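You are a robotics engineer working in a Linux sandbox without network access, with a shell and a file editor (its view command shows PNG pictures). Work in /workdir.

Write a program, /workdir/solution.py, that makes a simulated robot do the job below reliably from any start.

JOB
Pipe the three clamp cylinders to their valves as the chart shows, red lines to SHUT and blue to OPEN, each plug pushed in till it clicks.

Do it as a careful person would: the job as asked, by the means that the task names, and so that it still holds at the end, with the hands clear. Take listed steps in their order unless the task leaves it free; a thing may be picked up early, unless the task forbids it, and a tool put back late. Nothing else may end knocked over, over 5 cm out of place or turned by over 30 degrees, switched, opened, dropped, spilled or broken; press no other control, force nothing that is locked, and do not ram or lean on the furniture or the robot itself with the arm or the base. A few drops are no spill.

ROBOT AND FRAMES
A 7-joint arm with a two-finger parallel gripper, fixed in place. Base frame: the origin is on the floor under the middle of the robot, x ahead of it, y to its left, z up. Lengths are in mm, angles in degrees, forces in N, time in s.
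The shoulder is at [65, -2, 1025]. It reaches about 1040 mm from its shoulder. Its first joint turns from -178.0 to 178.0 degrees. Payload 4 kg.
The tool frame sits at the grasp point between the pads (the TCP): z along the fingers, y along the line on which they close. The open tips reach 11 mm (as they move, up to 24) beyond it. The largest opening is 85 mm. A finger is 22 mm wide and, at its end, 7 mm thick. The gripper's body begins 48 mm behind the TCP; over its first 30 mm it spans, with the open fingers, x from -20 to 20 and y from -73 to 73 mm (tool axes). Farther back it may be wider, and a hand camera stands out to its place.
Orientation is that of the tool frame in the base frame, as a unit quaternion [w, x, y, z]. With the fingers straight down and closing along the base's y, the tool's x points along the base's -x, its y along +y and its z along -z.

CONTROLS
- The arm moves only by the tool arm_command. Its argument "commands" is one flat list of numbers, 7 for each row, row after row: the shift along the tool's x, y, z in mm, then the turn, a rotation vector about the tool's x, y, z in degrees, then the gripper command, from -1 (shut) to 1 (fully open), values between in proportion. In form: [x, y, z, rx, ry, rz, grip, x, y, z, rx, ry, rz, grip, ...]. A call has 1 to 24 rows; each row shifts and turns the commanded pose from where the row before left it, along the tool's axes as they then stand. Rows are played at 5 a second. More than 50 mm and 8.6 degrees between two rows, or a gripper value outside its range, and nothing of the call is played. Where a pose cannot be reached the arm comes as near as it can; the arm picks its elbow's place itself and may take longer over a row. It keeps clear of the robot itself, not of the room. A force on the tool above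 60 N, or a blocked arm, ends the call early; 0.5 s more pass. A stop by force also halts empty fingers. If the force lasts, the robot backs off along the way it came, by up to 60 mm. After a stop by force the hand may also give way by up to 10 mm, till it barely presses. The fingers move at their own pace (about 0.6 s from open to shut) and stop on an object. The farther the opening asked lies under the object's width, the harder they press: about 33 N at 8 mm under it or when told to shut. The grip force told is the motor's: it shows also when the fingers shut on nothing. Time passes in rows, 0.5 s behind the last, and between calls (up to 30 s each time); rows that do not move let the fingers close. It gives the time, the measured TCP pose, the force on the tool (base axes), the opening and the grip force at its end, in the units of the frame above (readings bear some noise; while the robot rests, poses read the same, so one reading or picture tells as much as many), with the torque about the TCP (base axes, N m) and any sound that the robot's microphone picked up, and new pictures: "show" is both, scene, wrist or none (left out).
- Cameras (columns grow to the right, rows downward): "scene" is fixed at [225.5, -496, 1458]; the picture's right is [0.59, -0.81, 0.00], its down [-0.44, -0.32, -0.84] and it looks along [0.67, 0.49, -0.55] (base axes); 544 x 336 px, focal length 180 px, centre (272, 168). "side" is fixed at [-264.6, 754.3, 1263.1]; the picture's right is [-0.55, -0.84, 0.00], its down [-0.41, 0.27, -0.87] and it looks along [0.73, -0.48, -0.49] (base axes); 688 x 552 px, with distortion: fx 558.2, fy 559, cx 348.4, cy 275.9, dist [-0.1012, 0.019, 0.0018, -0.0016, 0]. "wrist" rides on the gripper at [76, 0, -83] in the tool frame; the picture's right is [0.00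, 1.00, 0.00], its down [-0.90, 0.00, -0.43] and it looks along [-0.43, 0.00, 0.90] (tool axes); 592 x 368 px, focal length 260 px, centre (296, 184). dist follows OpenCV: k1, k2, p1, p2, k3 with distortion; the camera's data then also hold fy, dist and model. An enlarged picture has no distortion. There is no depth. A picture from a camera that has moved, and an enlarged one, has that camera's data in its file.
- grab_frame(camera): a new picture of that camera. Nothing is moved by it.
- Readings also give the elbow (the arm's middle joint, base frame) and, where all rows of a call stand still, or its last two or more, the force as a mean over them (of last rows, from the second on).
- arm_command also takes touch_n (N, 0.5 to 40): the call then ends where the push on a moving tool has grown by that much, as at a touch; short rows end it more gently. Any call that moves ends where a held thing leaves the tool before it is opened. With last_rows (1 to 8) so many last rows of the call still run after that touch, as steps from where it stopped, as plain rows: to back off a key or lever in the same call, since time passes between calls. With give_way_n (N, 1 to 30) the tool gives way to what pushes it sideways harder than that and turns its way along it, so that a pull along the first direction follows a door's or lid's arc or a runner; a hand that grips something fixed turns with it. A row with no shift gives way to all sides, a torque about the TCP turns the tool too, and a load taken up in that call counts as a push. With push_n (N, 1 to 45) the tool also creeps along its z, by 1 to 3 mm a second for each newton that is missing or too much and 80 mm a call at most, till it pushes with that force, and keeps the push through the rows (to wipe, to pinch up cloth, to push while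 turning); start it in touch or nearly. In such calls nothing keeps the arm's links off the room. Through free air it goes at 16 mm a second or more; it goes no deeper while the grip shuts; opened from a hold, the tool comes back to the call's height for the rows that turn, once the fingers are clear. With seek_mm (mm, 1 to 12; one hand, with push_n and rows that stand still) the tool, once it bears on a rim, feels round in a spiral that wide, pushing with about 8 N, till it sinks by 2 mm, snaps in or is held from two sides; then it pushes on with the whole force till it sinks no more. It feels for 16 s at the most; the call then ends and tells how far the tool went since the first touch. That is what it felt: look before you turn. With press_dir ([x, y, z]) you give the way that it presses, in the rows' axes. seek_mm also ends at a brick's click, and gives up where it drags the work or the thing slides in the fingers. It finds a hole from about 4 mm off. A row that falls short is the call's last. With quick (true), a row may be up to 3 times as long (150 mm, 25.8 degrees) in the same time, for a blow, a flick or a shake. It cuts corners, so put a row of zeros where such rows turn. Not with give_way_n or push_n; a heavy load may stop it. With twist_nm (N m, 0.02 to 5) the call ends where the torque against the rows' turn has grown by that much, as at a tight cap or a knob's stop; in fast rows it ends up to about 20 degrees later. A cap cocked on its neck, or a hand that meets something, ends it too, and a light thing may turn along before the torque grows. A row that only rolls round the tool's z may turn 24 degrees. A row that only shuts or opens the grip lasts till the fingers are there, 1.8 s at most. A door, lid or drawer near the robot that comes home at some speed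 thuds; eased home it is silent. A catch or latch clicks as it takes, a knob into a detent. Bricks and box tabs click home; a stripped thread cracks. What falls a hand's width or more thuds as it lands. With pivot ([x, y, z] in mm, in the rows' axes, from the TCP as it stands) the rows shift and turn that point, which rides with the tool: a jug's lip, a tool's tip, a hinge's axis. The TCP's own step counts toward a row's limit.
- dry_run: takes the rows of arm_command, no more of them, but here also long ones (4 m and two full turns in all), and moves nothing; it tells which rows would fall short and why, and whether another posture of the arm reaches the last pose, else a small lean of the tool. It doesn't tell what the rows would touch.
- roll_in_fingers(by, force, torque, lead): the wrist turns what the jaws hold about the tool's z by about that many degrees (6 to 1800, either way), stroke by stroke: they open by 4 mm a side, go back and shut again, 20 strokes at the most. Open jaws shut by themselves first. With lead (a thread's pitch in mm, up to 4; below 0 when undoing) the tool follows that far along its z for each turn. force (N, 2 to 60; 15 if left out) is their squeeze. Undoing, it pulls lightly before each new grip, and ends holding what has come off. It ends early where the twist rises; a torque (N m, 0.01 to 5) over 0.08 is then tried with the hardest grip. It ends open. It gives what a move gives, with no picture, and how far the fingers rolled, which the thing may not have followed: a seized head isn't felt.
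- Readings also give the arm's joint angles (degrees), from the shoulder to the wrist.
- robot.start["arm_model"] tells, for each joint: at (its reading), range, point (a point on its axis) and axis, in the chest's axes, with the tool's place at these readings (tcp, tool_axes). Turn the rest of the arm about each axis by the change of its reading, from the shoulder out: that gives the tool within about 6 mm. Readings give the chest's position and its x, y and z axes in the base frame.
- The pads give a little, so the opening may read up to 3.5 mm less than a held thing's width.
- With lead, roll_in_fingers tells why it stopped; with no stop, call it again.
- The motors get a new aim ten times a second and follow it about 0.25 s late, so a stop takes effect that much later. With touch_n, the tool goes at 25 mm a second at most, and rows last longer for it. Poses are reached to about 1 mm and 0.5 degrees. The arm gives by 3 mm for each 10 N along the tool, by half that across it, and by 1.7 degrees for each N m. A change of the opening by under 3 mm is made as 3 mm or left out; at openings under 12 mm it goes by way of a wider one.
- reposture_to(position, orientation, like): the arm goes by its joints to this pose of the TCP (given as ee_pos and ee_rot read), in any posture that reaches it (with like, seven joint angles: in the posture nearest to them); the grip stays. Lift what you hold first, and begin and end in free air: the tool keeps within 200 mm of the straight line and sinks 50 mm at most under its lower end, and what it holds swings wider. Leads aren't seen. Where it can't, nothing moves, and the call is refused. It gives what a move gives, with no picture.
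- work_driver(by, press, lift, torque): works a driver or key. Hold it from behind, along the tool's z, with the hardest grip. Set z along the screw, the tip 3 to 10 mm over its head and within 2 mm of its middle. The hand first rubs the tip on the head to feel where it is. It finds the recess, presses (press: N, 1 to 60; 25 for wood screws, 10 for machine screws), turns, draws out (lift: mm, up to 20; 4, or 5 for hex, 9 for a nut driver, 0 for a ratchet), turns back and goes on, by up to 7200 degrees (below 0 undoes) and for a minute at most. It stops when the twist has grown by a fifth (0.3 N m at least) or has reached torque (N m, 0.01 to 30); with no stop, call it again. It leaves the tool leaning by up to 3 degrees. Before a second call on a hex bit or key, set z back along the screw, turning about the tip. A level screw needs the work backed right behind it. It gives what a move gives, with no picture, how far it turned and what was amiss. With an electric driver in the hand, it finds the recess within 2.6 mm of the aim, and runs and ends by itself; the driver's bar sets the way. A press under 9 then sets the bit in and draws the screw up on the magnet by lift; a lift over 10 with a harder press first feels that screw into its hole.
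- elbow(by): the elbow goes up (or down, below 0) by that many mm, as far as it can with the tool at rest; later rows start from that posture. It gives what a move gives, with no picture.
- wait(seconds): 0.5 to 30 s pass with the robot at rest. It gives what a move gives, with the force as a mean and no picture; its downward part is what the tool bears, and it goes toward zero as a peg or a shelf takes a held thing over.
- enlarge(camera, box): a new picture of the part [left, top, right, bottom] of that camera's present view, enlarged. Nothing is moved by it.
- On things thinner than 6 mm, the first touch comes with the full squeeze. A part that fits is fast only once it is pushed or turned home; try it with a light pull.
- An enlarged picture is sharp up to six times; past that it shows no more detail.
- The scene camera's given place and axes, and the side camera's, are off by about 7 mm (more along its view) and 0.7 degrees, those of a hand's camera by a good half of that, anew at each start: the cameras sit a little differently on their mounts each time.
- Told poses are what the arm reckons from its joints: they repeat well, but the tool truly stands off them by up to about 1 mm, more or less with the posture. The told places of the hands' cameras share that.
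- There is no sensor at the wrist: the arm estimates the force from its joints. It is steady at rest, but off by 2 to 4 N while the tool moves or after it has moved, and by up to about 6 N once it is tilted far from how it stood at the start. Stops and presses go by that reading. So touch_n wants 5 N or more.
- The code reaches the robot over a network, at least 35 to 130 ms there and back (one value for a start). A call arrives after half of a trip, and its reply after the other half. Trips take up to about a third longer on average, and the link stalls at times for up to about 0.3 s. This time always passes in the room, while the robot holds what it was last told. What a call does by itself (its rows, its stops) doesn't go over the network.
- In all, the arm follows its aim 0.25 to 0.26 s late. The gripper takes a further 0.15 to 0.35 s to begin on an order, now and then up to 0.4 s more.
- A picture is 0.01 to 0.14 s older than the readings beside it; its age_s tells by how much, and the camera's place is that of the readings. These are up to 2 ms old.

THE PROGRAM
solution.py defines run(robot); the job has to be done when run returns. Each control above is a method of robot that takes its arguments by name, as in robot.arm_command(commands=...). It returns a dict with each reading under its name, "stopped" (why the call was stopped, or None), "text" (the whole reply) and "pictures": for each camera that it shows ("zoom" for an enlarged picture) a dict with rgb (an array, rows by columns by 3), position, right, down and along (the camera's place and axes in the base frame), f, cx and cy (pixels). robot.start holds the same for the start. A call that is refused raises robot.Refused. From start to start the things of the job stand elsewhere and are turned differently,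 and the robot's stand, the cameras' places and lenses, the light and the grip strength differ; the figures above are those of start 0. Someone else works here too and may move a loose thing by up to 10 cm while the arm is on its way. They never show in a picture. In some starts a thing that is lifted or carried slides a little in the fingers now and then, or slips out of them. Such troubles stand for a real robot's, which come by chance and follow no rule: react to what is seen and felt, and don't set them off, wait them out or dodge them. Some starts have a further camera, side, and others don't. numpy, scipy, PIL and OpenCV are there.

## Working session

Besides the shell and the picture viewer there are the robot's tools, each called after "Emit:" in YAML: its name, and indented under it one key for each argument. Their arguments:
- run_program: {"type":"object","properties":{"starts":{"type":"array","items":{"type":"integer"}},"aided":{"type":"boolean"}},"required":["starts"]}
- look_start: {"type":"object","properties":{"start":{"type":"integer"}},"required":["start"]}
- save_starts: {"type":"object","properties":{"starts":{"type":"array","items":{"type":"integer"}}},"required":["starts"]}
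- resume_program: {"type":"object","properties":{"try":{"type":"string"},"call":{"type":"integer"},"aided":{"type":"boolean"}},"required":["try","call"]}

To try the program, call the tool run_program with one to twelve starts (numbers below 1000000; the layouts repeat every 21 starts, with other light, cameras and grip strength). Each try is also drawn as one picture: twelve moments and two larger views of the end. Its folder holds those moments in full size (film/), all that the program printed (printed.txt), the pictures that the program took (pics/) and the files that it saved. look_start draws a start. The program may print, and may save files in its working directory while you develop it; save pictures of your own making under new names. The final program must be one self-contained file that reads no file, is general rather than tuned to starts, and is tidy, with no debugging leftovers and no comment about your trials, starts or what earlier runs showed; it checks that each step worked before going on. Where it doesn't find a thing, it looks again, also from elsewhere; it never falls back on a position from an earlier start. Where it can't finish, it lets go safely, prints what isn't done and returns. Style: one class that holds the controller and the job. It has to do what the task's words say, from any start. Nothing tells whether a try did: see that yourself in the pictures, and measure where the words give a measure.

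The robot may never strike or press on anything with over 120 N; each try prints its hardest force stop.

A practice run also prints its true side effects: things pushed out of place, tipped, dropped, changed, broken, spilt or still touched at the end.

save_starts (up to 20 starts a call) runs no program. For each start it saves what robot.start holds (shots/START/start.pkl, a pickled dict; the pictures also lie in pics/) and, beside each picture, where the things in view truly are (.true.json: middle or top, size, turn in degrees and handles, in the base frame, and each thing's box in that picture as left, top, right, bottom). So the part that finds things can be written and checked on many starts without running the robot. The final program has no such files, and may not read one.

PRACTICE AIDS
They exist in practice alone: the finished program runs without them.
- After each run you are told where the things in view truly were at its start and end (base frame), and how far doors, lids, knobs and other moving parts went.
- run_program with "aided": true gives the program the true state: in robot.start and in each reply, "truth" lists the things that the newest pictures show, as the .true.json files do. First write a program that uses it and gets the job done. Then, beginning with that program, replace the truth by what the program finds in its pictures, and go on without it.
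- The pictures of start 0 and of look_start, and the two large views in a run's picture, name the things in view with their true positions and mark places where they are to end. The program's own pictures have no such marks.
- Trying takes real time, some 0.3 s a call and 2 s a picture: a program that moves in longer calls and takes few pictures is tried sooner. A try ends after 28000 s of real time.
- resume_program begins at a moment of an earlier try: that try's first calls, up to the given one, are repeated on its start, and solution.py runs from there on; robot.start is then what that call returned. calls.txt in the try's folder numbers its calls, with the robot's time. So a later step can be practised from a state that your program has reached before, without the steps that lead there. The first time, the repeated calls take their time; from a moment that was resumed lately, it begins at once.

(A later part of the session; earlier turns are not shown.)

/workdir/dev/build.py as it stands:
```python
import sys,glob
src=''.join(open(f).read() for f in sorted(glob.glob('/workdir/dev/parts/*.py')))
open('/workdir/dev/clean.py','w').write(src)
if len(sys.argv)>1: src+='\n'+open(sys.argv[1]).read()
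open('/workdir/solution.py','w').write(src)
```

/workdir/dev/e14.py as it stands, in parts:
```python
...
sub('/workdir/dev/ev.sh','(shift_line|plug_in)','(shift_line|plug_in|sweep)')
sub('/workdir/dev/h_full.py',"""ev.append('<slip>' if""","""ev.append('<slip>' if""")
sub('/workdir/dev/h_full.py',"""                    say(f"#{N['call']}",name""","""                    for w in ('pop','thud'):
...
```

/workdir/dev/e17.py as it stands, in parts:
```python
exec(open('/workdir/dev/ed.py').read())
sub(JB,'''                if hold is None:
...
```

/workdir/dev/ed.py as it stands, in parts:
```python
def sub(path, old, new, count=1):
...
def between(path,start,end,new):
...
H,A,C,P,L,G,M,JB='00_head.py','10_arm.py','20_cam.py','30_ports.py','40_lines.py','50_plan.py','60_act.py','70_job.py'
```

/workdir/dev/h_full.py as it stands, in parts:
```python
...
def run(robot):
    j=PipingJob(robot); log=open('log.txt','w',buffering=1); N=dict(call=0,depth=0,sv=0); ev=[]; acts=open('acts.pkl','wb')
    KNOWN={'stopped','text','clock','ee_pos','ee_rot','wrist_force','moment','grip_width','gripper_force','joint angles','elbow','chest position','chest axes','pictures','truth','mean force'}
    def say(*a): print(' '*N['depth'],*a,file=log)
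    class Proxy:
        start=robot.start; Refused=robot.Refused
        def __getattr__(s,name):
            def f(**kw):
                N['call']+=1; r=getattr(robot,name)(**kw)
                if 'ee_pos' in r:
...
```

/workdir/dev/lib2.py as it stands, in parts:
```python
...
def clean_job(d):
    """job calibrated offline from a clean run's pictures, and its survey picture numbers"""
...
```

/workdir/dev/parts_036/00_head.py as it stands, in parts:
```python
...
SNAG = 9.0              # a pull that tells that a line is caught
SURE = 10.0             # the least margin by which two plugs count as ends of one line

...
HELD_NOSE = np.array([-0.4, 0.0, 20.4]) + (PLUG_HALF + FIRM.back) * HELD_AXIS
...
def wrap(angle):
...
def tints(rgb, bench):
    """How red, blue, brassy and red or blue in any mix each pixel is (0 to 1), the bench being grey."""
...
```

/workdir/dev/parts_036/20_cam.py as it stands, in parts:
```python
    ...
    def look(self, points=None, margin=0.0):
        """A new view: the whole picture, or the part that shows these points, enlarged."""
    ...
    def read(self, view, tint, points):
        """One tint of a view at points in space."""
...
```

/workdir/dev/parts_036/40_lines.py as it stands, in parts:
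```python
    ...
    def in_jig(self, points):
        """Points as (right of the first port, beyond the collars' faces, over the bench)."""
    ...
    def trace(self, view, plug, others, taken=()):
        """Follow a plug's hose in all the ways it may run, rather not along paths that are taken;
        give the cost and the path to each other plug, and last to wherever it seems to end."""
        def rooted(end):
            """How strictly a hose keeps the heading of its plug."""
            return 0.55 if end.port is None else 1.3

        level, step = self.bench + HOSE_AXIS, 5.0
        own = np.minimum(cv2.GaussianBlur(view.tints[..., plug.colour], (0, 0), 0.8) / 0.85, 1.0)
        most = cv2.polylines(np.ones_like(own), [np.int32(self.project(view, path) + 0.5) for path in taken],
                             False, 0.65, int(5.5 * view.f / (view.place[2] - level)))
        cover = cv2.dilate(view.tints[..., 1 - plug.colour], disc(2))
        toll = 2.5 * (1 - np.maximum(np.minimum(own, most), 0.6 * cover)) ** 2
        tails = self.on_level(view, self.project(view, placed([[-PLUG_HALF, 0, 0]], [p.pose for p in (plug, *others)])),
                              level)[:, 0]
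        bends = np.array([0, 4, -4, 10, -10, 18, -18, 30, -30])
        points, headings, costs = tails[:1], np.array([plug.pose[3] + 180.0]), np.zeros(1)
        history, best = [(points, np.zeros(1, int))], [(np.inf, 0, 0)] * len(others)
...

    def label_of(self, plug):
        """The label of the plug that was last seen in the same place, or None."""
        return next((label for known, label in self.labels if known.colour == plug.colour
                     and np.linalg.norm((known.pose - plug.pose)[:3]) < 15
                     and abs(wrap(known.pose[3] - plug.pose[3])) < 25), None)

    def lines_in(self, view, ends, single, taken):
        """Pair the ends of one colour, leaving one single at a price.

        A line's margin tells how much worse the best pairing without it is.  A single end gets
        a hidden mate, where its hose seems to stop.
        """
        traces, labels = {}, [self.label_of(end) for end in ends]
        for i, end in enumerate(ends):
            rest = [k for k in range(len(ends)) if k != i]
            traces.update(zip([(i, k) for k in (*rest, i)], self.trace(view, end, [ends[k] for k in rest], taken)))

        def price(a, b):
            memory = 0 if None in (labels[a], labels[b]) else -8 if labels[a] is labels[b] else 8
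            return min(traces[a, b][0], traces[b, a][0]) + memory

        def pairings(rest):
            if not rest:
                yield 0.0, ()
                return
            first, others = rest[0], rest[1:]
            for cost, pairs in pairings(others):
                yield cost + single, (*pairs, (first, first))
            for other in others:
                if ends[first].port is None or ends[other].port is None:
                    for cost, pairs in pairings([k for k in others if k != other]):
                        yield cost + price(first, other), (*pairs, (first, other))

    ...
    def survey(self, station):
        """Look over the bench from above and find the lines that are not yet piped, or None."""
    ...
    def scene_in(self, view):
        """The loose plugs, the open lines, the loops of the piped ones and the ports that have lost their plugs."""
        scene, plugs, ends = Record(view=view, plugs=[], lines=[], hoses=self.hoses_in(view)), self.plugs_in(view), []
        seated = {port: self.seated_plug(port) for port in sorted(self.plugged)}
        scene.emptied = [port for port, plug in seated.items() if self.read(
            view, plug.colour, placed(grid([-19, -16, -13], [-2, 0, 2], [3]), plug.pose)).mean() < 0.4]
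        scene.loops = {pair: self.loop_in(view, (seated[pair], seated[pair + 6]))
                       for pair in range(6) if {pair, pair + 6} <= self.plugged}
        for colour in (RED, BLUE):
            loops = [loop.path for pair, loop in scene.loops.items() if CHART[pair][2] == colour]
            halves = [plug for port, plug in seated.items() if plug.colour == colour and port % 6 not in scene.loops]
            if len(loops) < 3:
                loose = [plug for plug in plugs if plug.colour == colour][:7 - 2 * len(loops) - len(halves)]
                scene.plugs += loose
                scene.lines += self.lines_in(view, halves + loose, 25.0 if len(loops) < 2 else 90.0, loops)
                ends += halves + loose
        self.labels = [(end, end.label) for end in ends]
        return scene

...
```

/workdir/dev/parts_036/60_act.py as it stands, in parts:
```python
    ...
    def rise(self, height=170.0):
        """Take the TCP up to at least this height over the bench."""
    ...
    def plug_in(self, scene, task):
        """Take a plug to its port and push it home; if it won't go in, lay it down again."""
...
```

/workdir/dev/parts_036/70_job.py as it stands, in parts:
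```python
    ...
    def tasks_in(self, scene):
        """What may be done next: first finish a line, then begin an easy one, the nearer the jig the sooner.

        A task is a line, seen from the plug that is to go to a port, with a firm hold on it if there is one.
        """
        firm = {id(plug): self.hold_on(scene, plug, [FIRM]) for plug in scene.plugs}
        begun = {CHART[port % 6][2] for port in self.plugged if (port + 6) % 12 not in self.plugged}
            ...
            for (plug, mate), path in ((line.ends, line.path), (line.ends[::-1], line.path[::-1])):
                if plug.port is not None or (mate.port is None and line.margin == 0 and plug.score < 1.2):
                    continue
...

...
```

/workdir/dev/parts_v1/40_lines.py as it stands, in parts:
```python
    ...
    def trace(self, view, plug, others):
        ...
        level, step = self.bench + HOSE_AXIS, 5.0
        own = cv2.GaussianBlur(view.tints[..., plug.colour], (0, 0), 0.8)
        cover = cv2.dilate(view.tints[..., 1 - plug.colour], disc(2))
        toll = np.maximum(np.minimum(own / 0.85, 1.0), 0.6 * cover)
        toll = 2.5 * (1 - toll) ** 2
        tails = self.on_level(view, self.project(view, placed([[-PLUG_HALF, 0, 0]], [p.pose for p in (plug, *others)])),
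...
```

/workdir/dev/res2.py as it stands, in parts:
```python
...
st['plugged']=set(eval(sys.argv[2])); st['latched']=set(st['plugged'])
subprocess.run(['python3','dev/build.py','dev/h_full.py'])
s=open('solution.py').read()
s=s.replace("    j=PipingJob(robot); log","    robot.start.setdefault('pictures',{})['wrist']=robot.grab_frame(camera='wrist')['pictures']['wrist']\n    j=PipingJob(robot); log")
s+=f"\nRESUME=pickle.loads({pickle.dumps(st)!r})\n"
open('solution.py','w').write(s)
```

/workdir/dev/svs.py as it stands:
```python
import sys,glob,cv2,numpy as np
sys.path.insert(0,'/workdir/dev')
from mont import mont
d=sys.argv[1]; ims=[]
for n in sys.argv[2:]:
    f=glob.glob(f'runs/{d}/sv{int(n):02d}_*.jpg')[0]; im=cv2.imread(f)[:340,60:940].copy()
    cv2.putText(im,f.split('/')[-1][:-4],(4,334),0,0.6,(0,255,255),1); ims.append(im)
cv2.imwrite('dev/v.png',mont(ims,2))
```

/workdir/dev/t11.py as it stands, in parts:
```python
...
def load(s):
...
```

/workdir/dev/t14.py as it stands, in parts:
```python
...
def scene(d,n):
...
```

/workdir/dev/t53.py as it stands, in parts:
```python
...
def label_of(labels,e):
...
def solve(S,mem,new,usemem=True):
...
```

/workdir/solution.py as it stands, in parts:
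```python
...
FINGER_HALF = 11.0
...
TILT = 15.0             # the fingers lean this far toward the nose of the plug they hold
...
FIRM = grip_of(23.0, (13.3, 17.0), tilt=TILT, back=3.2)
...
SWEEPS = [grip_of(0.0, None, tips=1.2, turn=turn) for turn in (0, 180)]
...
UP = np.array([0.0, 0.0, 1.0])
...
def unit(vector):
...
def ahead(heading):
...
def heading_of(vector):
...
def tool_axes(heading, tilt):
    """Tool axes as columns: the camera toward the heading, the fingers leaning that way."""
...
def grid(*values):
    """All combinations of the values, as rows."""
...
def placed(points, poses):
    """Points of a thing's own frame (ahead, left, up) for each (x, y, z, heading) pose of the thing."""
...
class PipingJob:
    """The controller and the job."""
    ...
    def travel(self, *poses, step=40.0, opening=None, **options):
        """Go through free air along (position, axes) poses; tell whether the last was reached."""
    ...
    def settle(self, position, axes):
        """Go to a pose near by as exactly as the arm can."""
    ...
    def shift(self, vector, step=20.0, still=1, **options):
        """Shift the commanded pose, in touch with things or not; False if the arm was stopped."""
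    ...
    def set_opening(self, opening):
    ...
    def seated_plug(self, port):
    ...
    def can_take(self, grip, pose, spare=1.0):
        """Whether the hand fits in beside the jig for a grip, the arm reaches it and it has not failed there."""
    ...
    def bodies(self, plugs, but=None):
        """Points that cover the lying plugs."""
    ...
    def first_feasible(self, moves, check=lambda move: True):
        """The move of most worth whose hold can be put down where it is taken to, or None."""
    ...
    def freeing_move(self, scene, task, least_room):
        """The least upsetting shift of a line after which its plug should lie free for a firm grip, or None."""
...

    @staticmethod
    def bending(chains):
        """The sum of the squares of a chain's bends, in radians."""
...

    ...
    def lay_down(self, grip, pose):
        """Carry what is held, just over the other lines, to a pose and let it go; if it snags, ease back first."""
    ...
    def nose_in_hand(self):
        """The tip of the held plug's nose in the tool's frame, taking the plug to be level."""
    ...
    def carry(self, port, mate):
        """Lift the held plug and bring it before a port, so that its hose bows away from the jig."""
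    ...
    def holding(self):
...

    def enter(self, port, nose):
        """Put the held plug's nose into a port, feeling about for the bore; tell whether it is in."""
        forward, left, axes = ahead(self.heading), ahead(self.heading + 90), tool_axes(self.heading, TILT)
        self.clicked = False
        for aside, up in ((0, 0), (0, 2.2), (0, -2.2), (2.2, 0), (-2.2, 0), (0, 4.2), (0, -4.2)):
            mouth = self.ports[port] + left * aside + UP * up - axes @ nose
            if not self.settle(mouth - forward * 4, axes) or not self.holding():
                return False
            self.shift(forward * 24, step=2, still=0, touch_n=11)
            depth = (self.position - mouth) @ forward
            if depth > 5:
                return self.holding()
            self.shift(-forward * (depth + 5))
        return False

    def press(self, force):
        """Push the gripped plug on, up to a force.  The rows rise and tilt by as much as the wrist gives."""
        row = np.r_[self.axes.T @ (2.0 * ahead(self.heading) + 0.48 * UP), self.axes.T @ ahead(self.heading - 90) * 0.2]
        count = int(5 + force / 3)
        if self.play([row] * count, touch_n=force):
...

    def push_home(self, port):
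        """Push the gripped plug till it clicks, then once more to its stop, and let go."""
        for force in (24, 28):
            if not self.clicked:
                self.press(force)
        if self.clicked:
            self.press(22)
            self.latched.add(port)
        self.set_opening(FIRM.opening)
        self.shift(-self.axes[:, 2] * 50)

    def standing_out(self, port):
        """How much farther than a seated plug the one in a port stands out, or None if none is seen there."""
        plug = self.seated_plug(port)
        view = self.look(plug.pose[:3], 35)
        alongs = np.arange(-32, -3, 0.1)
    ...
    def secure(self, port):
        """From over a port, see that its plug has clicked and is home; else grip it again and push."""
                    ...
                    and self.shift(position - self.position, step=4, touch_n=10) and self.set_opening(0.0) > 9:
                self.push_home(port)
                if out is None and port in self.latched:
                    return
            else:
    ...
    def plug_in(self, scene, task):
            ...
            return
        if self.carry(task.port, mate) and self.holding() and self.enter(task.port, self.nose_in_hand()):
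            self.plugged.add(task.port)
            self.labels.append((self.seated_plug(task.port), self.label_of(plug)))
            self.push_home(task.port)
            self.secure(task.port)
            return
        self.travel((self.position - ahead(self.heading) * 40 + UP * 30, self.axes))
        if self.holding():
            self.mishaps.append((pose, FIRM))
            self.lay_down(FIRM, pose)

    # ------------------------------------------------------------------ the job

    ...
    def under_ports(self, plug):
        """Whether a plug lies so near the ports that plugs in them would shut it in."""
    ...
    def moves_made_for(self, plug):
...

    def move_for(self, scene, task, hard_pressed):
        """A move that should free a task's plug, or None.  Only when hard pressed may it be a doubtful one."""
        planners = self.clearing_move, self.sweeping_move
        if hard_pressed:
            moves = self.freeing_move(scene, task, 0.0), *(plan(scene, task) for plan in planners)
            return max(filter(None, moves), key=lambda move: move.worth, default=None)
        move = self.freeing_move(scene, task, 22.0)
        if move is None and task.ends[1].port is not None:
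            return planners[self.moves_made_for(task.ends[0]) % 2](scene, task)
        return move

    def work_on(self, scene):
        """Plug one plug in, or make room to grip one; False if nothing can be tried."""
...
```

View /workdir/dev/v.png

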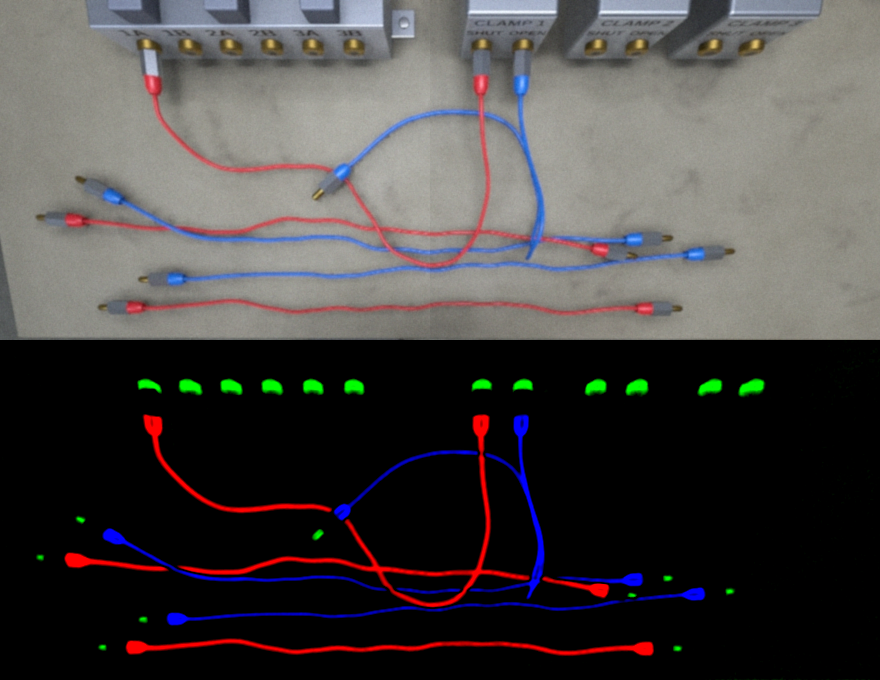

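```bash
cd /workdir && cat dev/ed.py && python3 - <<'E'
exec(open('dev/ed.py').read())
sub(L,'''        own = np.minimum(cv2.GaussianBlur(view.tints[..., plug.colour], (0, 0), 0.8) / 0.85, 1.0)
''','''        own = cv2.GaussianBlur(view.tints[..., plug.colour], (0, 0), 0.8)
        crests = own[(own > 0.25) & (own >= cv2.dilate(own, np.ones((5, 1))))]
        own = np.minimum(own / (np.median(np.r_[crests, 1.0]) - 0.15), 1.0)
''')
E
cp dev/costs.pkl dev/costs0.pkl; (OMP_NUM_THREADS=1 OPENBLAS_NUM_THREADS=1 timeout 3000 python3 dev/t52.py > dev/t52.out 2>&1; echo done >> dev/t52.out) ; cat dev/t52.out
```

```text
def sub(path, old, new, count=1):
    path='/workdir/dev/parts/'+path if '/' not in path else path
    s=open(path).read()
    if old not in s: print('MISSING',path,old[:70]); return
    open(path,'w').write(s.replace(old,new,count))
def between(path,start,end,new):
    path='/workdir/dev/parts/'+path if '/' not in path else path
    s=open(path).read(); a=s.index(start); b=s.index(end,a+1) if end else len(s); open(path,'w').write(s[:a]+new+s[b:])
H,A,C,P,L,G,M,JB='00_head.py','10_arm.py','20_cam.py','30_ports.py','40_lines.py','50_plan.py','60_act.py','70_job.py'
done
```

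```bash
cd /workdir && cat > dev/t55.py <<'E'
import pickle,numpy as np,sys
sys.path.insert(0,'dev'); import t53
A,B=(pickle.load(open(f,'rb')) for f in sys.argv[1:3])
res={0:[],1:[]}; costs={0:[],1:[]}
for ra,rb in zip(A,B):
    mem={0:[],1:[]}
    for Sa,Sb in zip(ra,rb):
        c=Sb['colour']; w,mem[c],comp=t53.solve(Sb,mem[c],1)
        truth={p for p,m in w.items() if m>10}
        if not comp or len(truth)!=len(w) or len(w)<2: continue
        for v,S in enumerate((Sa,Sb)):
            o,_,_=t53.solve(S,[],1,False)
            m=min(o.values()) if set(o)==truth else -max(m for p,m in o.items() if p not in truth)
            res[v].append(m); costs[v]+=[min(S['C'][a,b],S['C'][b,a]) for a,b in truth]
            if m<0: print(v,S['d'],S['k'],c,round(m),[round(min(S['C'][a,b],S['C'][b,a])) for a,b in truth])
for v in (0,1): print(len(res[v]),np.percentile(res[v],[1,3,10,25,50]).round(),np.percentile(costs[v],[50,75,90,97,99]).round())
E
python3 dev/t55.py dev/costs0.pkl dev/costs.pkl | awk '!/start53/ || NR%8==0'
```

```text
1 028_start50 21 1 0 [22, 3]
1 036_start53 9 1 -3 [50, 10, 12]
1 036_start53 13 1 -15 [49, 10, 11]
1 036_start53 22 1 -1 [15, 13, 52]
1 036_start53 26 1 -3 [120, 16, 15]
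0 036_start53 32 1 -7 [43, 33, 125]
0 036_start53 40 1 -7 [37, 32, 110]
0 036_start53 47 1 -2 [32, 38, 107]
625 [-9. -7. 10. 37. 56.] [  6.  12.  21.  45. 109.]
625 [-3.  0. 12. 39. 58.] [ 4.  8. 13. 26. 94.]
```

```bash
cd /workdir && python3 - <<'E'
exec(open('dev/ed.py').read())
between(L,'    def label_of(self, plug):','        def pairings(rest):','''    def label_of(self, plug):
        """The label of the plug that was last seen in the same place, or None."""
        near = [(np.linalg.norm((known.pose - plug.pose)[:3]), label) for known, label in self.labels
                if known.colour == plug.colour and abs(wrap(known.pose[3] - plug.pose[3])) < 25]
        return min([(15.0, None), *near], key=lambda entry: entry[0])[1]

    def lines_in(self, view, ends, count, taken):
        """Pair the ends of one colour, of which there should be so many, leaving one single at a price.

        Plugs that are known as mates, or are left over with all ends in sight, pair up even if their hose
        can't be followed.  A line's margin tells how much worse the best pairing without it is.  A single
        end gets a hidden mate, where its hose seems to stop.
        """
        complete = len(ends) == count and all(end.port is not None or end.score > PLAIN for end in ends)
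        single = 90.0 if complete or count == 2 else 25.0
        traces, labels = {}, [self.label_of(end) for end in ends]
        for i, end in enumerate(ends):
            rest = [k for k in range(len(ends)) if k != i]
            traces.update(zip([(i, k) for k in (*rest, i)], self.trace(view, end, [ends[k] for k in rest], taken)))

        def price(a, b):
            cost = min(traces[a, b][0], traces[b, a][0])
            memory = 0 if None in (labels[a], labels[b]) else -8 if labels[a] is labels[b] else 8
            return min(cost, 0.1 * cost + (25 if memory < 0 else 35 if complete else np.inf)) + memory

''')
sub(L,'''                loose = [plug for plug in plugs if plug.colour == colour][:7 - 2 * len(loops) - len(halves)]
                scene.plugs += loose
                scene.lines += self.lines_in(view, halves + loose, 25.0 if len(loops) < 2 else 90.0, loops)
''','''                count = 6 - 2 * len(loops)
                loose = [plug for plug in plugs if plug.colour == colour][:count + 1 - len(halves)]
                scene.plugs += loose
                scene.lines += self.lines_in(view, halves + loose, count, loops)
''')
sub(H,'''SURE = 10.0 ''','''PLAIN = 1.2             # the score from which a plug is seen beyond doubt
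SURE = 10.0 ''')
sub(JB,'plug.score < 1.2','plug.score < PLAIN')
E
for r in 026_start22 035_start74 023_start10; do grep -B12 -A8 "out\b\|standing_out [0-9]* [3-9]" runs/$r/log.txt | grep -B13 -A0 "standing_out [0-9]* [3-9]" | cut -c1-130 | sed 's/  */ /g'; echo; done
```

```text
--
 < nose_in_hand [25. 0.3 27.2]
 > enter 10 [25. 0.3 27.2] (#330)
 #331 2 [491.8 -35.2 59.4] F [ 2. -1. -0.] w 14.1 t 648 J 0 -11 54 45 
 #332 12 11 [491.2 -24.5 58.3] F [ 2. 3. -4.] w 14.1 t 650 J 0 -11 56 44 row 9: F 
 < enter True
 > push_home 10 (#332)
 #333 13 24 [491.9 -21.6 58.8] F [ 2. 3. -0.] w 14.1 t 653 J 0 -11 58 44 row 10: F 
 #334 14 28 [492. -16.1 58.7] F [ 1. 1. -0.] w 14.1 t 656 J 0 -11 60 44 row 13: F 
 #335 1 [492.6 -15.4 57.9] F [2. 1. 0.] w 22.9 t 657 J 0 -11 60 44 
 #336 4 [493.7 -27.9 106.8] F [ 2. -0. -2.] w 22.9 t 659 J -1 -10 64 43 
 > secure 10 (#336)
 #337 truth [490.2 -13.4 38.2] -86.0 92 in tool [-2.9 -1.9 70.1]
 < standing_out 10 4.9

 < nose_in_hand [25.4 -0.5 27.3]
 > enter 5 [25.4 -0.5 27.3] (#269)
 #270 2 [180.4 -35.9 60.1] F [-2. 1. 0.] w 13.9 t 1466 J 28 -41 36 44 
 #271 13 11 [180.9 -25.1 58.4] F [-0. 2. -2.] w 13.9 t 1468 J 29 -40 39 42 row 10: F 
 < enter True
 > push_home 5 (#271)
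 #272 13 24 [181.1 -23.3 58.6] F [-1. 2. -0.] w 13.9 t 1471 J 28 -40 39 41 row 10: F 
 #273 14 28 [181.2 -22.7 58.9] F [-0. 1. 1.] w 13.9 t 1473 J 28 -39 41 40 row 10: F 
 #274 1 [181.2 -22.7 58.8] F [-0. 1. 1.] w 22.8 t 1475 J 28 -39 41 40 
 #275 4 [181.4 -34.1 107.5] F [-1. 1. 1.] w 22.8 t 1476 J 30 -36 45 38 
 > secure 5 (#275)
 #276 truth [144.3 -10.1 39.5] -45.0 90 in tool [ 7.1 -36.3 72.2]
 < standing_out 5 6.3
```

```bash
cd /workdir && python3 - <<'E'
exec(open('dev/ed.py').read())
between(M,'    def enter(self, port, nose):','    def press(self, force):','''    def enter(self, port, nose):
        """Put the held plug's nose into a port, feeling about for the bore, and push; tell whether it is in.

        A nose that had to feel about may have slid off the collar: then only the click proves it in.
        """
        forward, left, axes = ahead(self.heading), ahead(self.heading + 90), tool_axes(self.heading, TILT)
        self.clicked = False
        for aside, up in ((0, 0), (0, 2.2), (0, -2.2), (2.2, 0), (-2.2, 0), (0, 4.2), (0, -4.2)):
            mouth = self.ports[port] + left * aside + UP * up - axes @ nose
            if not self.settle(mouth - forward * 4, axes) or not self.holding():
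                return False
            self.shift(forward * 24, step=2, still=0, touch_n=11)
            depth = (self.position - mouth) @ forward
            if depth > 5:
                return self.holding() and (self.push_home(port) or aside == up == 0)
            self.shift(-forward * (depth + 5))
        return False

''')
between(M,'    def push_home(self, port):','    def standing_out(self, port):','''    def push_home(self, port):
        """Push the gripped plug till it clicks, then once more to its stop; tell whether it has clicked."""
        for force in (24, 28):
            if not self.clicked:
                self.press(force)
        if self.clicked:
            self.press(22)
            self.latched.add(port)
        return self.clicked

    def leave_plug(self):
        self.set_opening(FIRM.opening)
        self.shift(-self.axes[:, 2] * 50)

''')
sub(M,'''                self.push_home(port)
                if out is None and port in self.latched:''','''                self.push_home(port)
                self.leave_plug()
                if out is None and port in self.latched:''')
between(M,'''        if self.carry(task.port, mate) and self.holding()''',None,'''        if self.carry(task.port, mate) and self.holding() and self.enter(task.port, self.nose_in_hand()):
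            self.plugged.add(task.port)
            self.labels.append((self.seated_plug(task.port), self.label_of(plug)))
            self.leave_plug()
            self.secure(task.port)
            return
        back = self.position - ahead(self.heading) * 20
        self.travel((back, self.axes), (back - ahead(self.heading) * 25 + UP * 30, self.axes), step=10)
        if self.holding():
            self.mishaps.append((pose, FIRM))
            self.lay_down(FIRM, pose)
''')
sub(G,'''    @staticmethod
    def bending(chains):''','''    def drawing_move(self, scene, task):
        """The stroke across a plug's own hose that best draws it out from under the seated plugs, or None."""
        plug, options = task.ends[0], []
        if not (self.plugged and self.under_ports(plug) and plug.score > 0):
            return None
        seated = cKDTree([self.seated_plug(port).pose[:2] for port in self.plugged])
        crowd = cKDTree(np.vstack([scene.hoses, self.bodies(scene.plugs)])[:, :2])
        for index, turn, before in grid([2, 4, 7], range(90, 271, 15), [14, 22, 32]):
            spot, way = task.path[int(index)], ahead(self.heading + turn)
            start, end = np.r_[spot - way * before, self.heading + turn + 90], spot + way * 45
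            trail = unit((plug.pose[:3] - end) * [1, 1, 0])
            rest = np.r_[end + trail * np.linalg.norm(plug.pose[:3] - spot), heading_of(trail)]
            room = crowd.query(placed(grid([-FINGER_HALF, 0, FINGER_HALF], [0], [0]), start)[:, :2])[0].min()
            if abs(way @ ahead(plug.pose[3])) < 0.8:
                worth = min(seated.query(rest[:2])[0], 60) / 2 + min(room, 10) - 0.1 * before - 25
                options += [Record(worth=worth, hold=Record(grip=grip, pose=start), over=way,
                                   step=np.r_[end - start[:3], 0], rest=rest) for grip in SWEEPS]
        return self.first_feasible(options, lambda move: self.can_take(move.hold.grip, move.hold.pose))

    @staticmethod
    def bending(chains):''')
between(JB,'    def move_for(self, scene, task, hard_pressed):','    def work_on(self, scene):','''    def move_for(self, scene, task, hard_pressed):
        """A move that should free a task's plug, or None.  Only when hard pressed may it be a doubtful one."""
        planners = self.clearing_move, self.sweeping_move
        if hard_pressed:
            moves = self.freeing_move(scene, task, 0.0), *(plan(scene, task) for plan in (*planners, self.drawing_move))
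            return max(filter(None, moves), key=lambda move: move.worth, default=None)
        move = self.freeing_move(scene, task, 22.0)
        if move is None and task.ends[1].port is not None:
            return self.drawing_move(scene, task) or planners[self.moves_made_for(task.ends[0]) % 2](scene, task)
        return move

''')
E
python3 dev/t50.py | grep -v "^\[" ; cat > dev/res3.py <<'E'
# res3.py clean_run_dir plugged-list : harness resumed with the offline calibration of that run
import sys,pickle,subprocess,numpy as np
from scipy.spatial.transform import Rotation
st=pickle.load(open(f'runs/{sys.argv[1]}/offline.pkl','rb'))
e=740.0-st['bench']; st['bench']+=e; st['ports'][:,2]+=e; st['mount'][:3]+=np.array([0,0.18,-0.98])*e
st['plugged']=set(eval(sys.argv[2])); st['latched']=set(st['plugged'])
subprocess.run(['python3','dev/build.py',sys.argv[3] if len(sys.argv)>3 else 'dev/h_full.py'])
s=open('solution.py').read()
s=s.replace("    j=PipingJob(robot); log","    robot.start.setdefault('pictures',{})['wrist']=robot.grab_frame(camera='wrist')['pictures']['wrist']\n    j=PipingJob(robot); log")
s+=f"\nRESUME=pickle.loads({pickle.dumps(st)!r})\n"
open('solution.py','w').write(s)
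E
python3 dev/res3.py 036_start54 "[2,3,9]"; sed -n 228,240p runs/036_start54/calls.txt
```

```text
13 [2, 3, 9] 9 [] m18 ['SWEEP from [403 -70 -15] u180 to [468 -88 -15] w1'] 1.9 0.3
    [415 -23  11] 8 False -1016 1.76
    [580 -92 -85] 11 True 200 1.53
15 [2, 3, 9, 11] 8 [] m41 ['SWEEP from [406 -61 -45] u180 to [ 453 -109  -45] w4'] 2.0 0.3
    [416 -23   7] 8 False -1015 1.77
    [  48 -113  107] 5 True -956 1.65
19 [0, 1, 2, 3, 5, 7, 9, 11] 4 [] m26 ['SWEEP from [403 -66 -15] u180 to [468 -84 -15] w1'] 2.0 0.2
    [416 -23  11] 8 False -1025 1.77
    [ 494 -147  -85] 6 True -927 1.62
22 [0, 1, 2, 3, 4, 5, 6, 7, 9, 10, 11] 1 [] m174 ['SWEEP from [410 -61 -15] u180 to [474 -79 -15] w-2'] 1.8 0.2
    [416 -16  19] 8 False -1024 1.74
228 433.6 s arm_command
229 435.2 s arm_command
230 438.5 s arm_command
231 438.6 s enlarge
232 438.8 s enlarge
233 444.6 s arm_command
234 444.8 s enlarge
235 446.4 s arm_command
236 447.4 s arm_command
237 450.7 s arm_command
238 451.7 s arm_command
239 453.1 s arm_command
240 467.0 s arm_command
```

Emit:
resume_program:
  try: "036_start54"
  call: 277
  aided: true

```text
start 54: the program ran to its end; ended at 1195 s after 363 calls; force stops 0; side effects: none; picture: runs/037_start54/film.png
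truly, at the start (base frame, mm): red air line middle [407.0, 215.0, 743.0]; red air plug middle [207.0, 418.0, 747.0], turned 45.0 degrees; red air plug middle [607.0, 11.0, 747.0], turned 45.0 degrees; red air line middle [464.0, 280.0, 743.0]; red air plug middle [256.0, 474.0, 747.0], turned 56.0 degrees; red air plug middle [659.0, 72.0, 747.0], turned 43.0 degrees; red air line middle [501.0, 388.0, 743.0]; red air plug middle [291.0, 581.0, 747.0], turned 52.0 degrees; red air plug middle [709.0, 193.0, 747.0], turned 47.0 degrees; blue air line middle [515.0, 169.0, 743.0]; blue air plug middle [307.0, 364.0, 747.0], turned 47.0 degrees; blue air plug middle [724.0, -25.0, 747.0], turned 47.0 degrees; blue air line middle [538.0, 243.0, 743.0]; blue air plug middle [309.0, 407.0, 747.0], turned 69.0 degrees; blue air plug middle [750.0, 53.0, 747.0], turned 48.0 degrees; blue air line middle [541.0, 322.0, 743.0]
truly, at the end (base frame, mm): red air line middle [413.0, 321.0, 759.0]; red air plug middle [401.0, 521.0, 780.0], turned -45.0 degrees; red air plug middle [607.0, 315.0, 780.0], turned 137.0 degrees; red air line middle [530.0, 236.0, 756.0]; red air plug middle [503.0, 419.0, 780.0], turned -45.0 degrees; red air plug middle [749.0, 173.0, 780.0], turned 136.0 degrees; red air line middle [479.0, 278.0, 756.0]; red air plug middle [452.0, 470.0, 780.0], turned -45.0 degrees; red air plug middle [678.0, 244.0, 780.0], turned -56.0 degrees; blue air line middle [564.0, 206.0, 760.0]; blue air plug middle [528.0, 394.0, 780.0], turned -44.0 degrees; blue air plug middle [774.0, 148.0, 780.0], turned 137.0 degrees; blue air line middle [468.0, 294.0, 757.0]; blue air plug middle [426.0, 496.0, 780.0], turned -44.0 degrees; blue air plug middle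 [633.0, 289.0, 780.0], turned 136.0 degrees; blue air line middle [527.0, 240.0, 756.0]
? SWEEP l14/0u! l21/0 f NOCLICK P8 out8:4.6 f P10 out10:1.9 l0/20 f P4 f P11 out11:1.8 l f P5 f P1 l f P7 f P6 out6:1.4 f P0 out6:1.9
```

```bash
cd /workdir && grep -A32 "> plug_in.*->8" runs/037_start54/log.txt | cut -c1-150 | sed 's/  */ /g' | tail -24; grep "standing_out" runs/037_start54/log.txt | tr -s ' ' | tr '\n' ';'; python3 - <<'E'
exec(open('dev/lib2.py').read())
j,p=clean_job('036_start54'); print(j.in_jig(j.ports)); print(j.ports, j.mount)
E
python3 dev/svs.py runs/037_start54 0 1 2 3
```

```text
 #50 13 6 [511. -63.1 26.2] F [1. 1. 2.] w 22.9 t 617 J 4 -8 37 8 row 12: F 
 #51 2 [510.9 -62.9 27.4] F [2. 1. 0.] w 22.9 t 618 J 4 -8 37 8 
 < lower True
 #52 1 [510.9 -62.9 27.6] F [2. 1. 0.] w 16.4 t 619 J 4 -8 37 8 
 < take [515 -57 -32]
 > carry 8 R[ 72 -10 0]p2 (#52)
 #53 16 18.0 [391.9 -54.4 59.2] F [ 3. -1. -1.] w 16.1 t 632 J -8 -1 36 30 
 < carry True
 #54 truth [391.7 -47.2 38.9] -44.0 90 in tool [ 1.8 -0.1 21.5]
 < nose_in_hand [25.7 0.3 27.4]
 > enter 8 [25.7 0.3 27.4] (#54)
 #55 2 [392.5 -35.5 60.5] F [ 2. 0. -2.] w 16.1 t 633 J -8 -1 39 29 
 #56 2 [392. -37. 59.] F [ 1. 2. -2.] w 16.1 t 634 J -8 -1 38 29 
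 #57 2 [392.2 -35.8 60.2] F [ 3. 2. -0.] w 16.1 t 636 J -8 -1 38 29 
 #58 13 11 [392.1 -22.3 59.3] F [ 2. 2. -1.] w 16.1 t 638 J -8 -1 40 28 row 12: F 
 > push_home 8 (#58)
 #59 13 24 [392.4 -17. 61.1] F [ 1. -2. -3.] w 14.3 t 641 J -8 -1 41 28 row 10: F 
 #60 14 28 [392.5 -16.7 61.4] F [ 1. -2. 0.] w 13.9 t 644 J -8 -1 42 28 row 9: F 
 < push_home False
 < enter True
 #61 1 [392.5 -16.2 60.8] F [ 3. 0. -0.] w 23.2 t 645 J -8 -1 42 28 
 #62 4 [393.1 -28.8 109.8] F [2. 1. 0.] w 23.2 t 646 J -9 -1 47 28 
 > secure 8 (#62)
 #63 truth [391.7 -14.6 39.9] -55.0 91 in tool [-3.9 -0.3 71.2]
 < standing_out 8 4.6; < standing_out 8 0.3; < standing_out 10 1.9; < standing_out 10 0.7; < standing_out 4 0.2; < standing_out 11 1.8; < standing_out 11 0.5; < standing_out 5 0.2; < standing_out 1 0.4; < standing_out 7 0.3; < standing_out 6 1.4; < standing_out 0 -0.1; < standing_out 0 0.1; < standing_out 1 0.2; < standing_out 2 0.5; < standing_out 3 0.2; < standing_out 4 0.2; < standing_out 5 0.2; < standing_out 6 1.9; < standing_out 6 0.3; < standing_out 7 0.4; < standing_out 8 0.4; < standing_out 9 0.5; < standing_out 10 0.4; < standing_out 11 0.5;[[  0.    0.   40. ]
 [ 36.    0.   40. ]
 [ 72.    0.   40. ]
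 [108.    0.   40. ]
 [144.    0.   39.9]
 [180.    0.   39.9]
 [292.3  -0.   39.9]
 [328.4  -0.   39.8]
 [392.4   0.   39.9]
 [428.3  -0.   39.9]
 [492.4   0.   39.8]
 [528.5   0.   39.9]]
[[408.2 528.2 781.3]
 [433.7 502.8 781.3]
 [459.1 477.3 781.3]
 [484.6 451.9 781.3]
 [510.1 426.5 781.2]
 [535.6 401.  781.3]
 [615.  321.6 781.3]
 [640.5 296.1 781.1]
 [685.8 250.9 781.2]
 [711.2 225.5 781.2]
 [756.6 180.2 781.2]
 [782.1 154.7 781.2]] [-0.2 -2.3  8.9  0.4  0.4  0.2]Traceback (most recent call last):
  File "/workdir/dev/svs.py", line 6, in <module>
    f=glob.glob(f'runs/{d}/sv{int(n):02d}_*.jpg')[0]; im=cv2.imread(f)[:340,60:940].copy()
      ~~~~~~~~~~~~~~~~~~~~~~~~~~~~~~~~~~~~~~~~~~~^^^
IndexError: list index out of range
```

```bash
cd /workdir && grep -A14 "> secure 8 (#62" runs/037_start54/log.txt | cut -c1-150 | sed 's/  */ /g'; grep -h -A3 "> push_home" runs/037_start54/log.txt | grep -v "^--\|push_home" | cut -c1-120 | sed 's/  */ /g' | head -30; python3 dev/svs.py 037_start54 0 1 2 3
```

```text
 > secure 8 (#62)
 #63 truth [391.7 -14.6 39.9] -55.0 91 in tool [-3.9 -0.3 71.2]
 < standing_out 8 4.6
 #64 3 [392.7 -28.9 77.4] F [2. 1. 1.] w 23.2 t 648 J -8 -1 42 28 
 #65 2 [392.6 -28.8 78.8] F [2. 1. 1.] w 23.2 t 649 J -8 -1 42 28 
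 #66 7 10 [392.1 -23.5 56.8] F [ 4. -1. -1.] w 23.2 t 651 J -8 -1 39 28 
 #67 1 [391.9 -23.5 57.1] F [ 3. -1. -0.] w 13.9 t 652 J -8 -1 39 28 
 > push_home 8 (#67)
 #68 13 24 [392.1 -16.7 57. ] F [-0. 1. -0.] w 13.9 t 655 J -8 -1 40 28 row 13: F heard: snap
 #69 12 22 [392.3 -16.5 57.2] F [ 1. 1. -0.] w 13.9 t 657 J -9 -1 42 28 row 8: F 
 < push_home True
 #70 1 [392.2 -16.5 56.1] F [1. 1. 0.] w 22.9 t 658 J -9 -1 42 28 
 #71 4 [392.9 -28.8 105.7] F [ 2. 2. -2.] w 22.9 t 660 J -9 -1 46 28 
 #72 truth [391.7 -10.4 39.9] -42.0 90 in tool [ 1.3 -0.1 68.3]
 < standing_out 8 0.3
 #59 13 24 [392.4 -17. 61.1] F [ 1. -2. -3.] w 14.3 t 641 J -8 -1 41 28 row 10: F 
 #60 14 28 [392.5 -16.7 61.4] F [ 1. -2. 0.] w 13.9 t 644 J -8 -1 42 28 row 9: F 
 #68 13 24 [392.1 -16.7 57. ] F [-0. 1. -0.] w 13.9 t 655 J -8 -1 40 28 row 13: F heard: snap
 #69 12 22 [392.3 -16.5 57.2] F [ 1. 1. -0.] w 13.9 t 657 J -9 -1 42 28 row 8: F 
 #90 13 24 [492.3 -16.8 59.2] F [ 1. -0. -1.] w 16.1 t 698 J -28 19 52 24 row 12: F heard: snap
 #91 12 22 [492.4 -16.7 59.3] F [ 2. 1. -1.] w 16.1 t 701 J -28 19 53 25 row 8: F 
 #99 12 22 [492.1 -16.7 56.6] F [ 1. -0. 1.] w 16.1 t 712 J -27 19 51 25 row 10: F 
 #100 1 [492.1 -16.7 56.7] F [1. 0. 1.] w 23.6 t 713 J -27 19 51 25 
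 #136 13 24 [143.6 -16.2 59.9] F [ 4. -1. -0.] w 16.1 t 785 J -4 5 32 -2 row 13: F heard: snap
 #137 12 22 [143.6 -16. 60.1] F [4. 0. 1.] w 16.1 t 787 J -4 5 33 -2 row 8: F 
 #157 13 24 [528.4 -17. 59.6] F [ 2. -1. -2.] w 16.1 t 828 J -20 10 56 33 row 12: F heard: snap
 #158 12 22 [528.7 -16.9 59.7] F [ 2. -1. -2.] w 16.1 t 830 J -20 9 57 33 row 8: F 
 #165 12 22 [528.3 -16.6 56.7] F [ 3. -1. -1.] w 16.1 t 840 J -19 9 56 33 row 10: F 
 #166 1 [528.3 -16.6 56.8] F [ 3. 0. -2.] w 22.3 t 842 J -19 9 56 33 
 #201 13 24 [179.7 -16.6 59.6] F [ 4. 0. -2.] w 16.1 t 910 J 1 -4 31 9 row 12: F heard: snap
 #202 12 22 [179.7 -16.3 59.9] F [ 3. 0. -1.] w 16.1 t 912 J 0 -4 33 8 row 8: F 
 #222 13 24 [ 35.8 -16.6 59.4] F [ 3. -1. -2.] w 16.1 t 954 J 25 -29 35 13 row 13: F heard: snap
 #223 12 22 [ 35.7 -16.4 59.6] F [ 3. -1. -1.] w 16.1 t 956 J 25 -28 36 12 row 8: F 
 #262 13 24 [328.1 -16.9 61.9] F [ 2. -0. -1.] w 13.9 t 1033 J 10 -22 39 37 row 13: F heard: snap
 #263 12 22 [328.2 -17.1 61.7] F [-1. -2. -0.] w 13.9 t 1035 J 9 -22 38 38 row 8: F 
 #287 13 24 [292. -16.6 59.4] F [ 2. -1. -0.] w 16.1 t 1085 J -12 8 35 12 row 11: F heard: snap
 #288 12 22 [292.1 -16.5 59.6] F [ 2. -0. -0.] w 16.1 t 1088 J -13 7 36 12 row 8: F 
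 #308 13 24 [ -0.4 -16.7 60.1] F [ 1. -1. 0.] w 16.1 t 1130 J 9 -6 33 -9 row 13: F heard: snap
 #309 12 22 [ -0.5 -16.5 60.2] F [ 2. -2. -0.] w 16.1 t 1132 J 9 -6 34 -9 row 8: F 
 #342 12 22 [292.3 -16.6 56.7] F [3. 0. 1.] w 16.1 t 1173 J 2 -10 35 26 row 11: F 
 #343 1 [292.3 -16.7 56.7] F [4. 1. 1.] w 23.6 t 1174 J 2 -10 35 26 
```

View /workdir/dev/v.png

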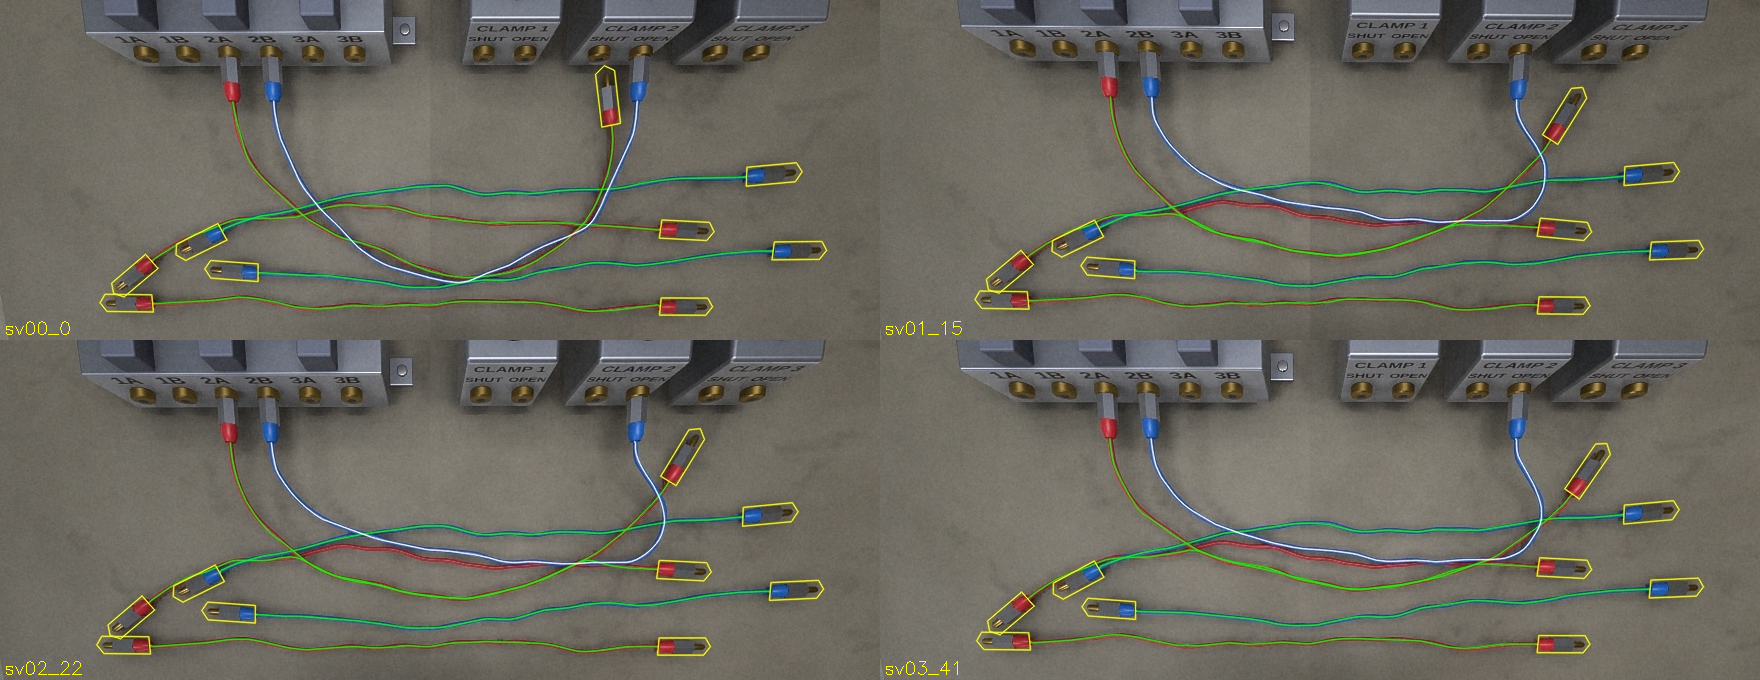

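Emit:
resume_program:
  try: "036_start54"
  call: 230
  aided: true

```text
start 54: the program ran to its end; ended at 1035 s after 321 calls; force stops 0; side effects: none; picture: runs/038_start54/film.png
truly, at the start (base frame, mm): red air line middle [407.0, 215.0, 743.0]; red air plug middle [207.0, 418.0, 747.0], turned 45.0 degrees; red air plug middle [607.0, 11.0, 747.0], turned 45.0 degrees; red air line middle [464.0, 280.0, 743.0]; red air plug middle [256.0, 474.0, 747.0], turned 56.0 degrees; red air plug middle [659.0, 72.0, 747.0], turned 43.0 degrees; red air line middle [501.0, 388.0, 743.0]; red air plug middle [291.0, 581.0, 747.0], turned 52.0 degrees; red air plug middle [709.0, 193.0, 747.0], turned 47.0 degrees; blue air line middle [515.0, 169.0, 743.0]; blue air plug middle [307.0, 364.0, 747.0], turned 47.0 degrees; blue air plug middle [724.0, -25.0, 747.0], turned 47.0 degrees; blue air line middle [538.0, 243.0, 743.0]; blue air plug middle [309.0, 407.0, 747.0], turned 69.0 degrees; blue air plug middle [750.0, 53.0, 747.0], turned 48.0 degrees; blue air line middle [541.0, 322.0, 743.0]
truly, at the end (base frame, mm): red air line middle [412.0, 321.0, 757.0]; red air plug middle [400.0, 520.0, 779.0], turned -42.0 degrees; red air plug middle [607.0, 314.0, 779.0], turned 138.0 degrees; red air line middle [529.0, 230.0, 755.0]; red air plug middle [502.0, 419.0, 780.0], turned -44.0 degrees; red air plug middle [749.0, 173.0, 780.0], turned 136.0 degrees; red air line middle [484.0, 266.0, 756.0]; red air plug middle [452.0, 470.0, 780.0], turned -45.0 degrees; red air plug middle [678.0, 243.0, 780.0], turned 135.0 degrees; blue air line middle [561.0, 202.0, 759.0]; blue air plug middle [528.0, 394.0, 780.0],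 turned -45.0 degrees; blue air plug middle [774.0, 148.0, 780.0], turned 137.0 degrees; blue air line middle [474.0, 285.0, 759.0]; blue air plug middle [426.0, 496.0, 780.0], turned -45.0 degrees; blue air plug middle [633.0, 289.0, 780.0], turned 135.0 degrees; blue air line middle [513.0, 241.0, 755.0]
f P8 out8:1.3 f NOCLICK P10 out10:2.5 l-13 f P4 f P11 out11:2.1 l0/20u f P5 out5:1.6 f P1 l f P7 f P6 f P0
```

```bash
cd /workdir && sed -n 239,270p runs/036_start54/calls.txt | sed 's/arm_command/a/' | tr '\n' ';'; python3 - <<'E'
import pickle
st=pickle.load(open('runs/036_start54/offline.pkl','rb'))
open('solution.py','w').write(f'''
import numpy as np
def run(robot):
    np.set_printoptions(suppress=True,precision=1)
    P=np.array({st['ports'][8].tolist()}); h=np.radians({st['heading']}); A=np.array([[np.sin(h),-np.cos(h),0],[np.cos(h),np.sin(h),0],[0,0,1]])
    s=robot.start; print('tcp',A@(s['ee_pos']-P),s['grip_width'],s['wrist_force'])
    r=robot.enlarge(camera='wrist',box=[196,110,396,234])
    for t in r['truth']:
        if 'plug' in t['name'] and np.linalg.norm(t['centre']-P)<90: print(t['name'],A@(t['centre']-P),t['yaw'],t['tilt'])
''')
E
```

```text
239 453.1 s a;240 467.0 s a;241 467.1 s enlarge;242 468.2 s a;243 469.2 s a;244 471.4 s a;245 472.4 s a;246 473.4 s a;247 474.4 s a;248 476.9 s a;249 478.0 s a;250 479.0 s a;251 480.0 s a;252 481.9 s a;253 483.0 s a;254 484.0 s a;255 486.2 s a;256 487.2 s a;257 488.2 s a;258 490.3 s a;259 491.4 s a;260 492.4 s a;261 493.4 s a;262 494.4 s a;263 496.9 s a;264 500.2 s a;265 502.8 s a;266 506.5 s a;267 507.7 s a;268 509.1 s a;269 509.3 s enlarge;270 510.5 s a;
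```

Emit:
resume_program:
  try: "036_start54"
  call: 243
  aided: true

```text
start 54: the program ran to its end; ended at 469 s after 1 calls; force stops 0; side effects: al red3 b is still touched; picture: runs/039_start54/film.png
truly, at the start (base frame, mm): red air line middle [407.0, 215.0, 743.0]; red air plug middle [207.0, 418.0, 747.0], turned 45.0 degrees; red air plug middle [607.0, 11.0, 747.0], turned 45.0 degrees; red air line middle [464.0, 280.0, 743.0]; red air plug middle [256.0, 474.0, 747.0], turned 56.0 degrees; red air plug middle [659.0, 72.0, 747.0], turned 43.0 degrees; red air line middle [501.0, 388.0, 743.0]; red air plug middle [291.0, 581.0, 747.0], turned 52.0 degrees; red air plug middle [709.0, 193.0, 747.0], turned 47.0 degrees; blue air line middle [515.0, 169.0, 743.0]; blue air plug middle [307.0, 364.0, 747.0], turned 47.0 degrees; blue air plug middle [724.0, -25.0, 747.0], turned 47.0 degrees; blue air line middle [538.0, 243.0, 743.0]; blue air plug middle [309.0, 407.0, 747.0], turned 69.0 degrees; blue air plug middle [750.0, 53.0, 747.0], turned 48.0 degrees; blue air line middle [541.0, 322.0, 743.0]
truly, at the end (base frame, mm): red air line middle [407.0, 215.0, 743.0]; red air plug middle [207.0, 418.0, 747.0], turned 45.0 degrees; red air plug middle [607.0, 11.0, 747.0], turned 45.0 degrees; red air line middle [462.0, 278.0, 743.0]; red air plug middle [234.0, 433.0, 747.0], turned 81.0 degrees; red air plug middle [657.0, 72.0, 747.0], turned 42.0 degrees; red air line middle [489.0, 255.0, 759.0]; red air plug middle [452.0, 470.0, 780.0], turned -45.0 degrees; red air plug middle [665.0, 230.0, 781.0], turned 121.0 degrees; blue air line middle [509.0, 162.0, 743.0]; blue air plug middle [308.0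, 363.0, 747.0], turned 41.0 degrees; blue air plug middle [724.0, -25.0, 747.0], turned 47.0 degrees; blue air line middle [538.0, 242.0, 743.0]; blue air plug middle [308.0, 406.0, 747.0], turned 70.0 degrees; blue air plug middle [751.0, 53.0, 747.0], turned 50.0 degrees; blue air line middle [505.0, 240.0, 756.0]
tcp [ -0.1 -35.8  19.2] 16.1 [2.6, -0.8, 0.1]
red air plug [  0.1 -29.5  -0.2] 121.0 82
```

```bash
cd /workdir && python3 - <<'E'
s=open('dev/h_full.py').read()
s=s.replace("        j.run()\n","""        j.opening=0.0; pose=np.array([*(j.ports[0]+ahead(j.heading-90)*562-ahead(j.heading)*135-UP*33),j.heading-75])
        j.take=lambda *a:pose; j.carry=lambda *a:True; sh=j.shift
        def shift(*a,**k):
            r=sh(*a,**k)
            if k.get('touch_n')==11: j.look(j.position+j.axes@HELD_NOSE,30)
            return r
        j.shift=shift
        j.plug_in(None,Record(ends=(Record(colour=0,pose=pose,score=1.5),j.seated_plug(2)),hold=None,port=8,price=0)); j.look(j.position,30); j.rise(); j.survey(0)
""")
open('dev/h_tmp.py','w').write(s)
E
python3 dev/res3.py 036_start54 "[2,3,9]" dev/h_tmp.py
```

```text
(no output)
```

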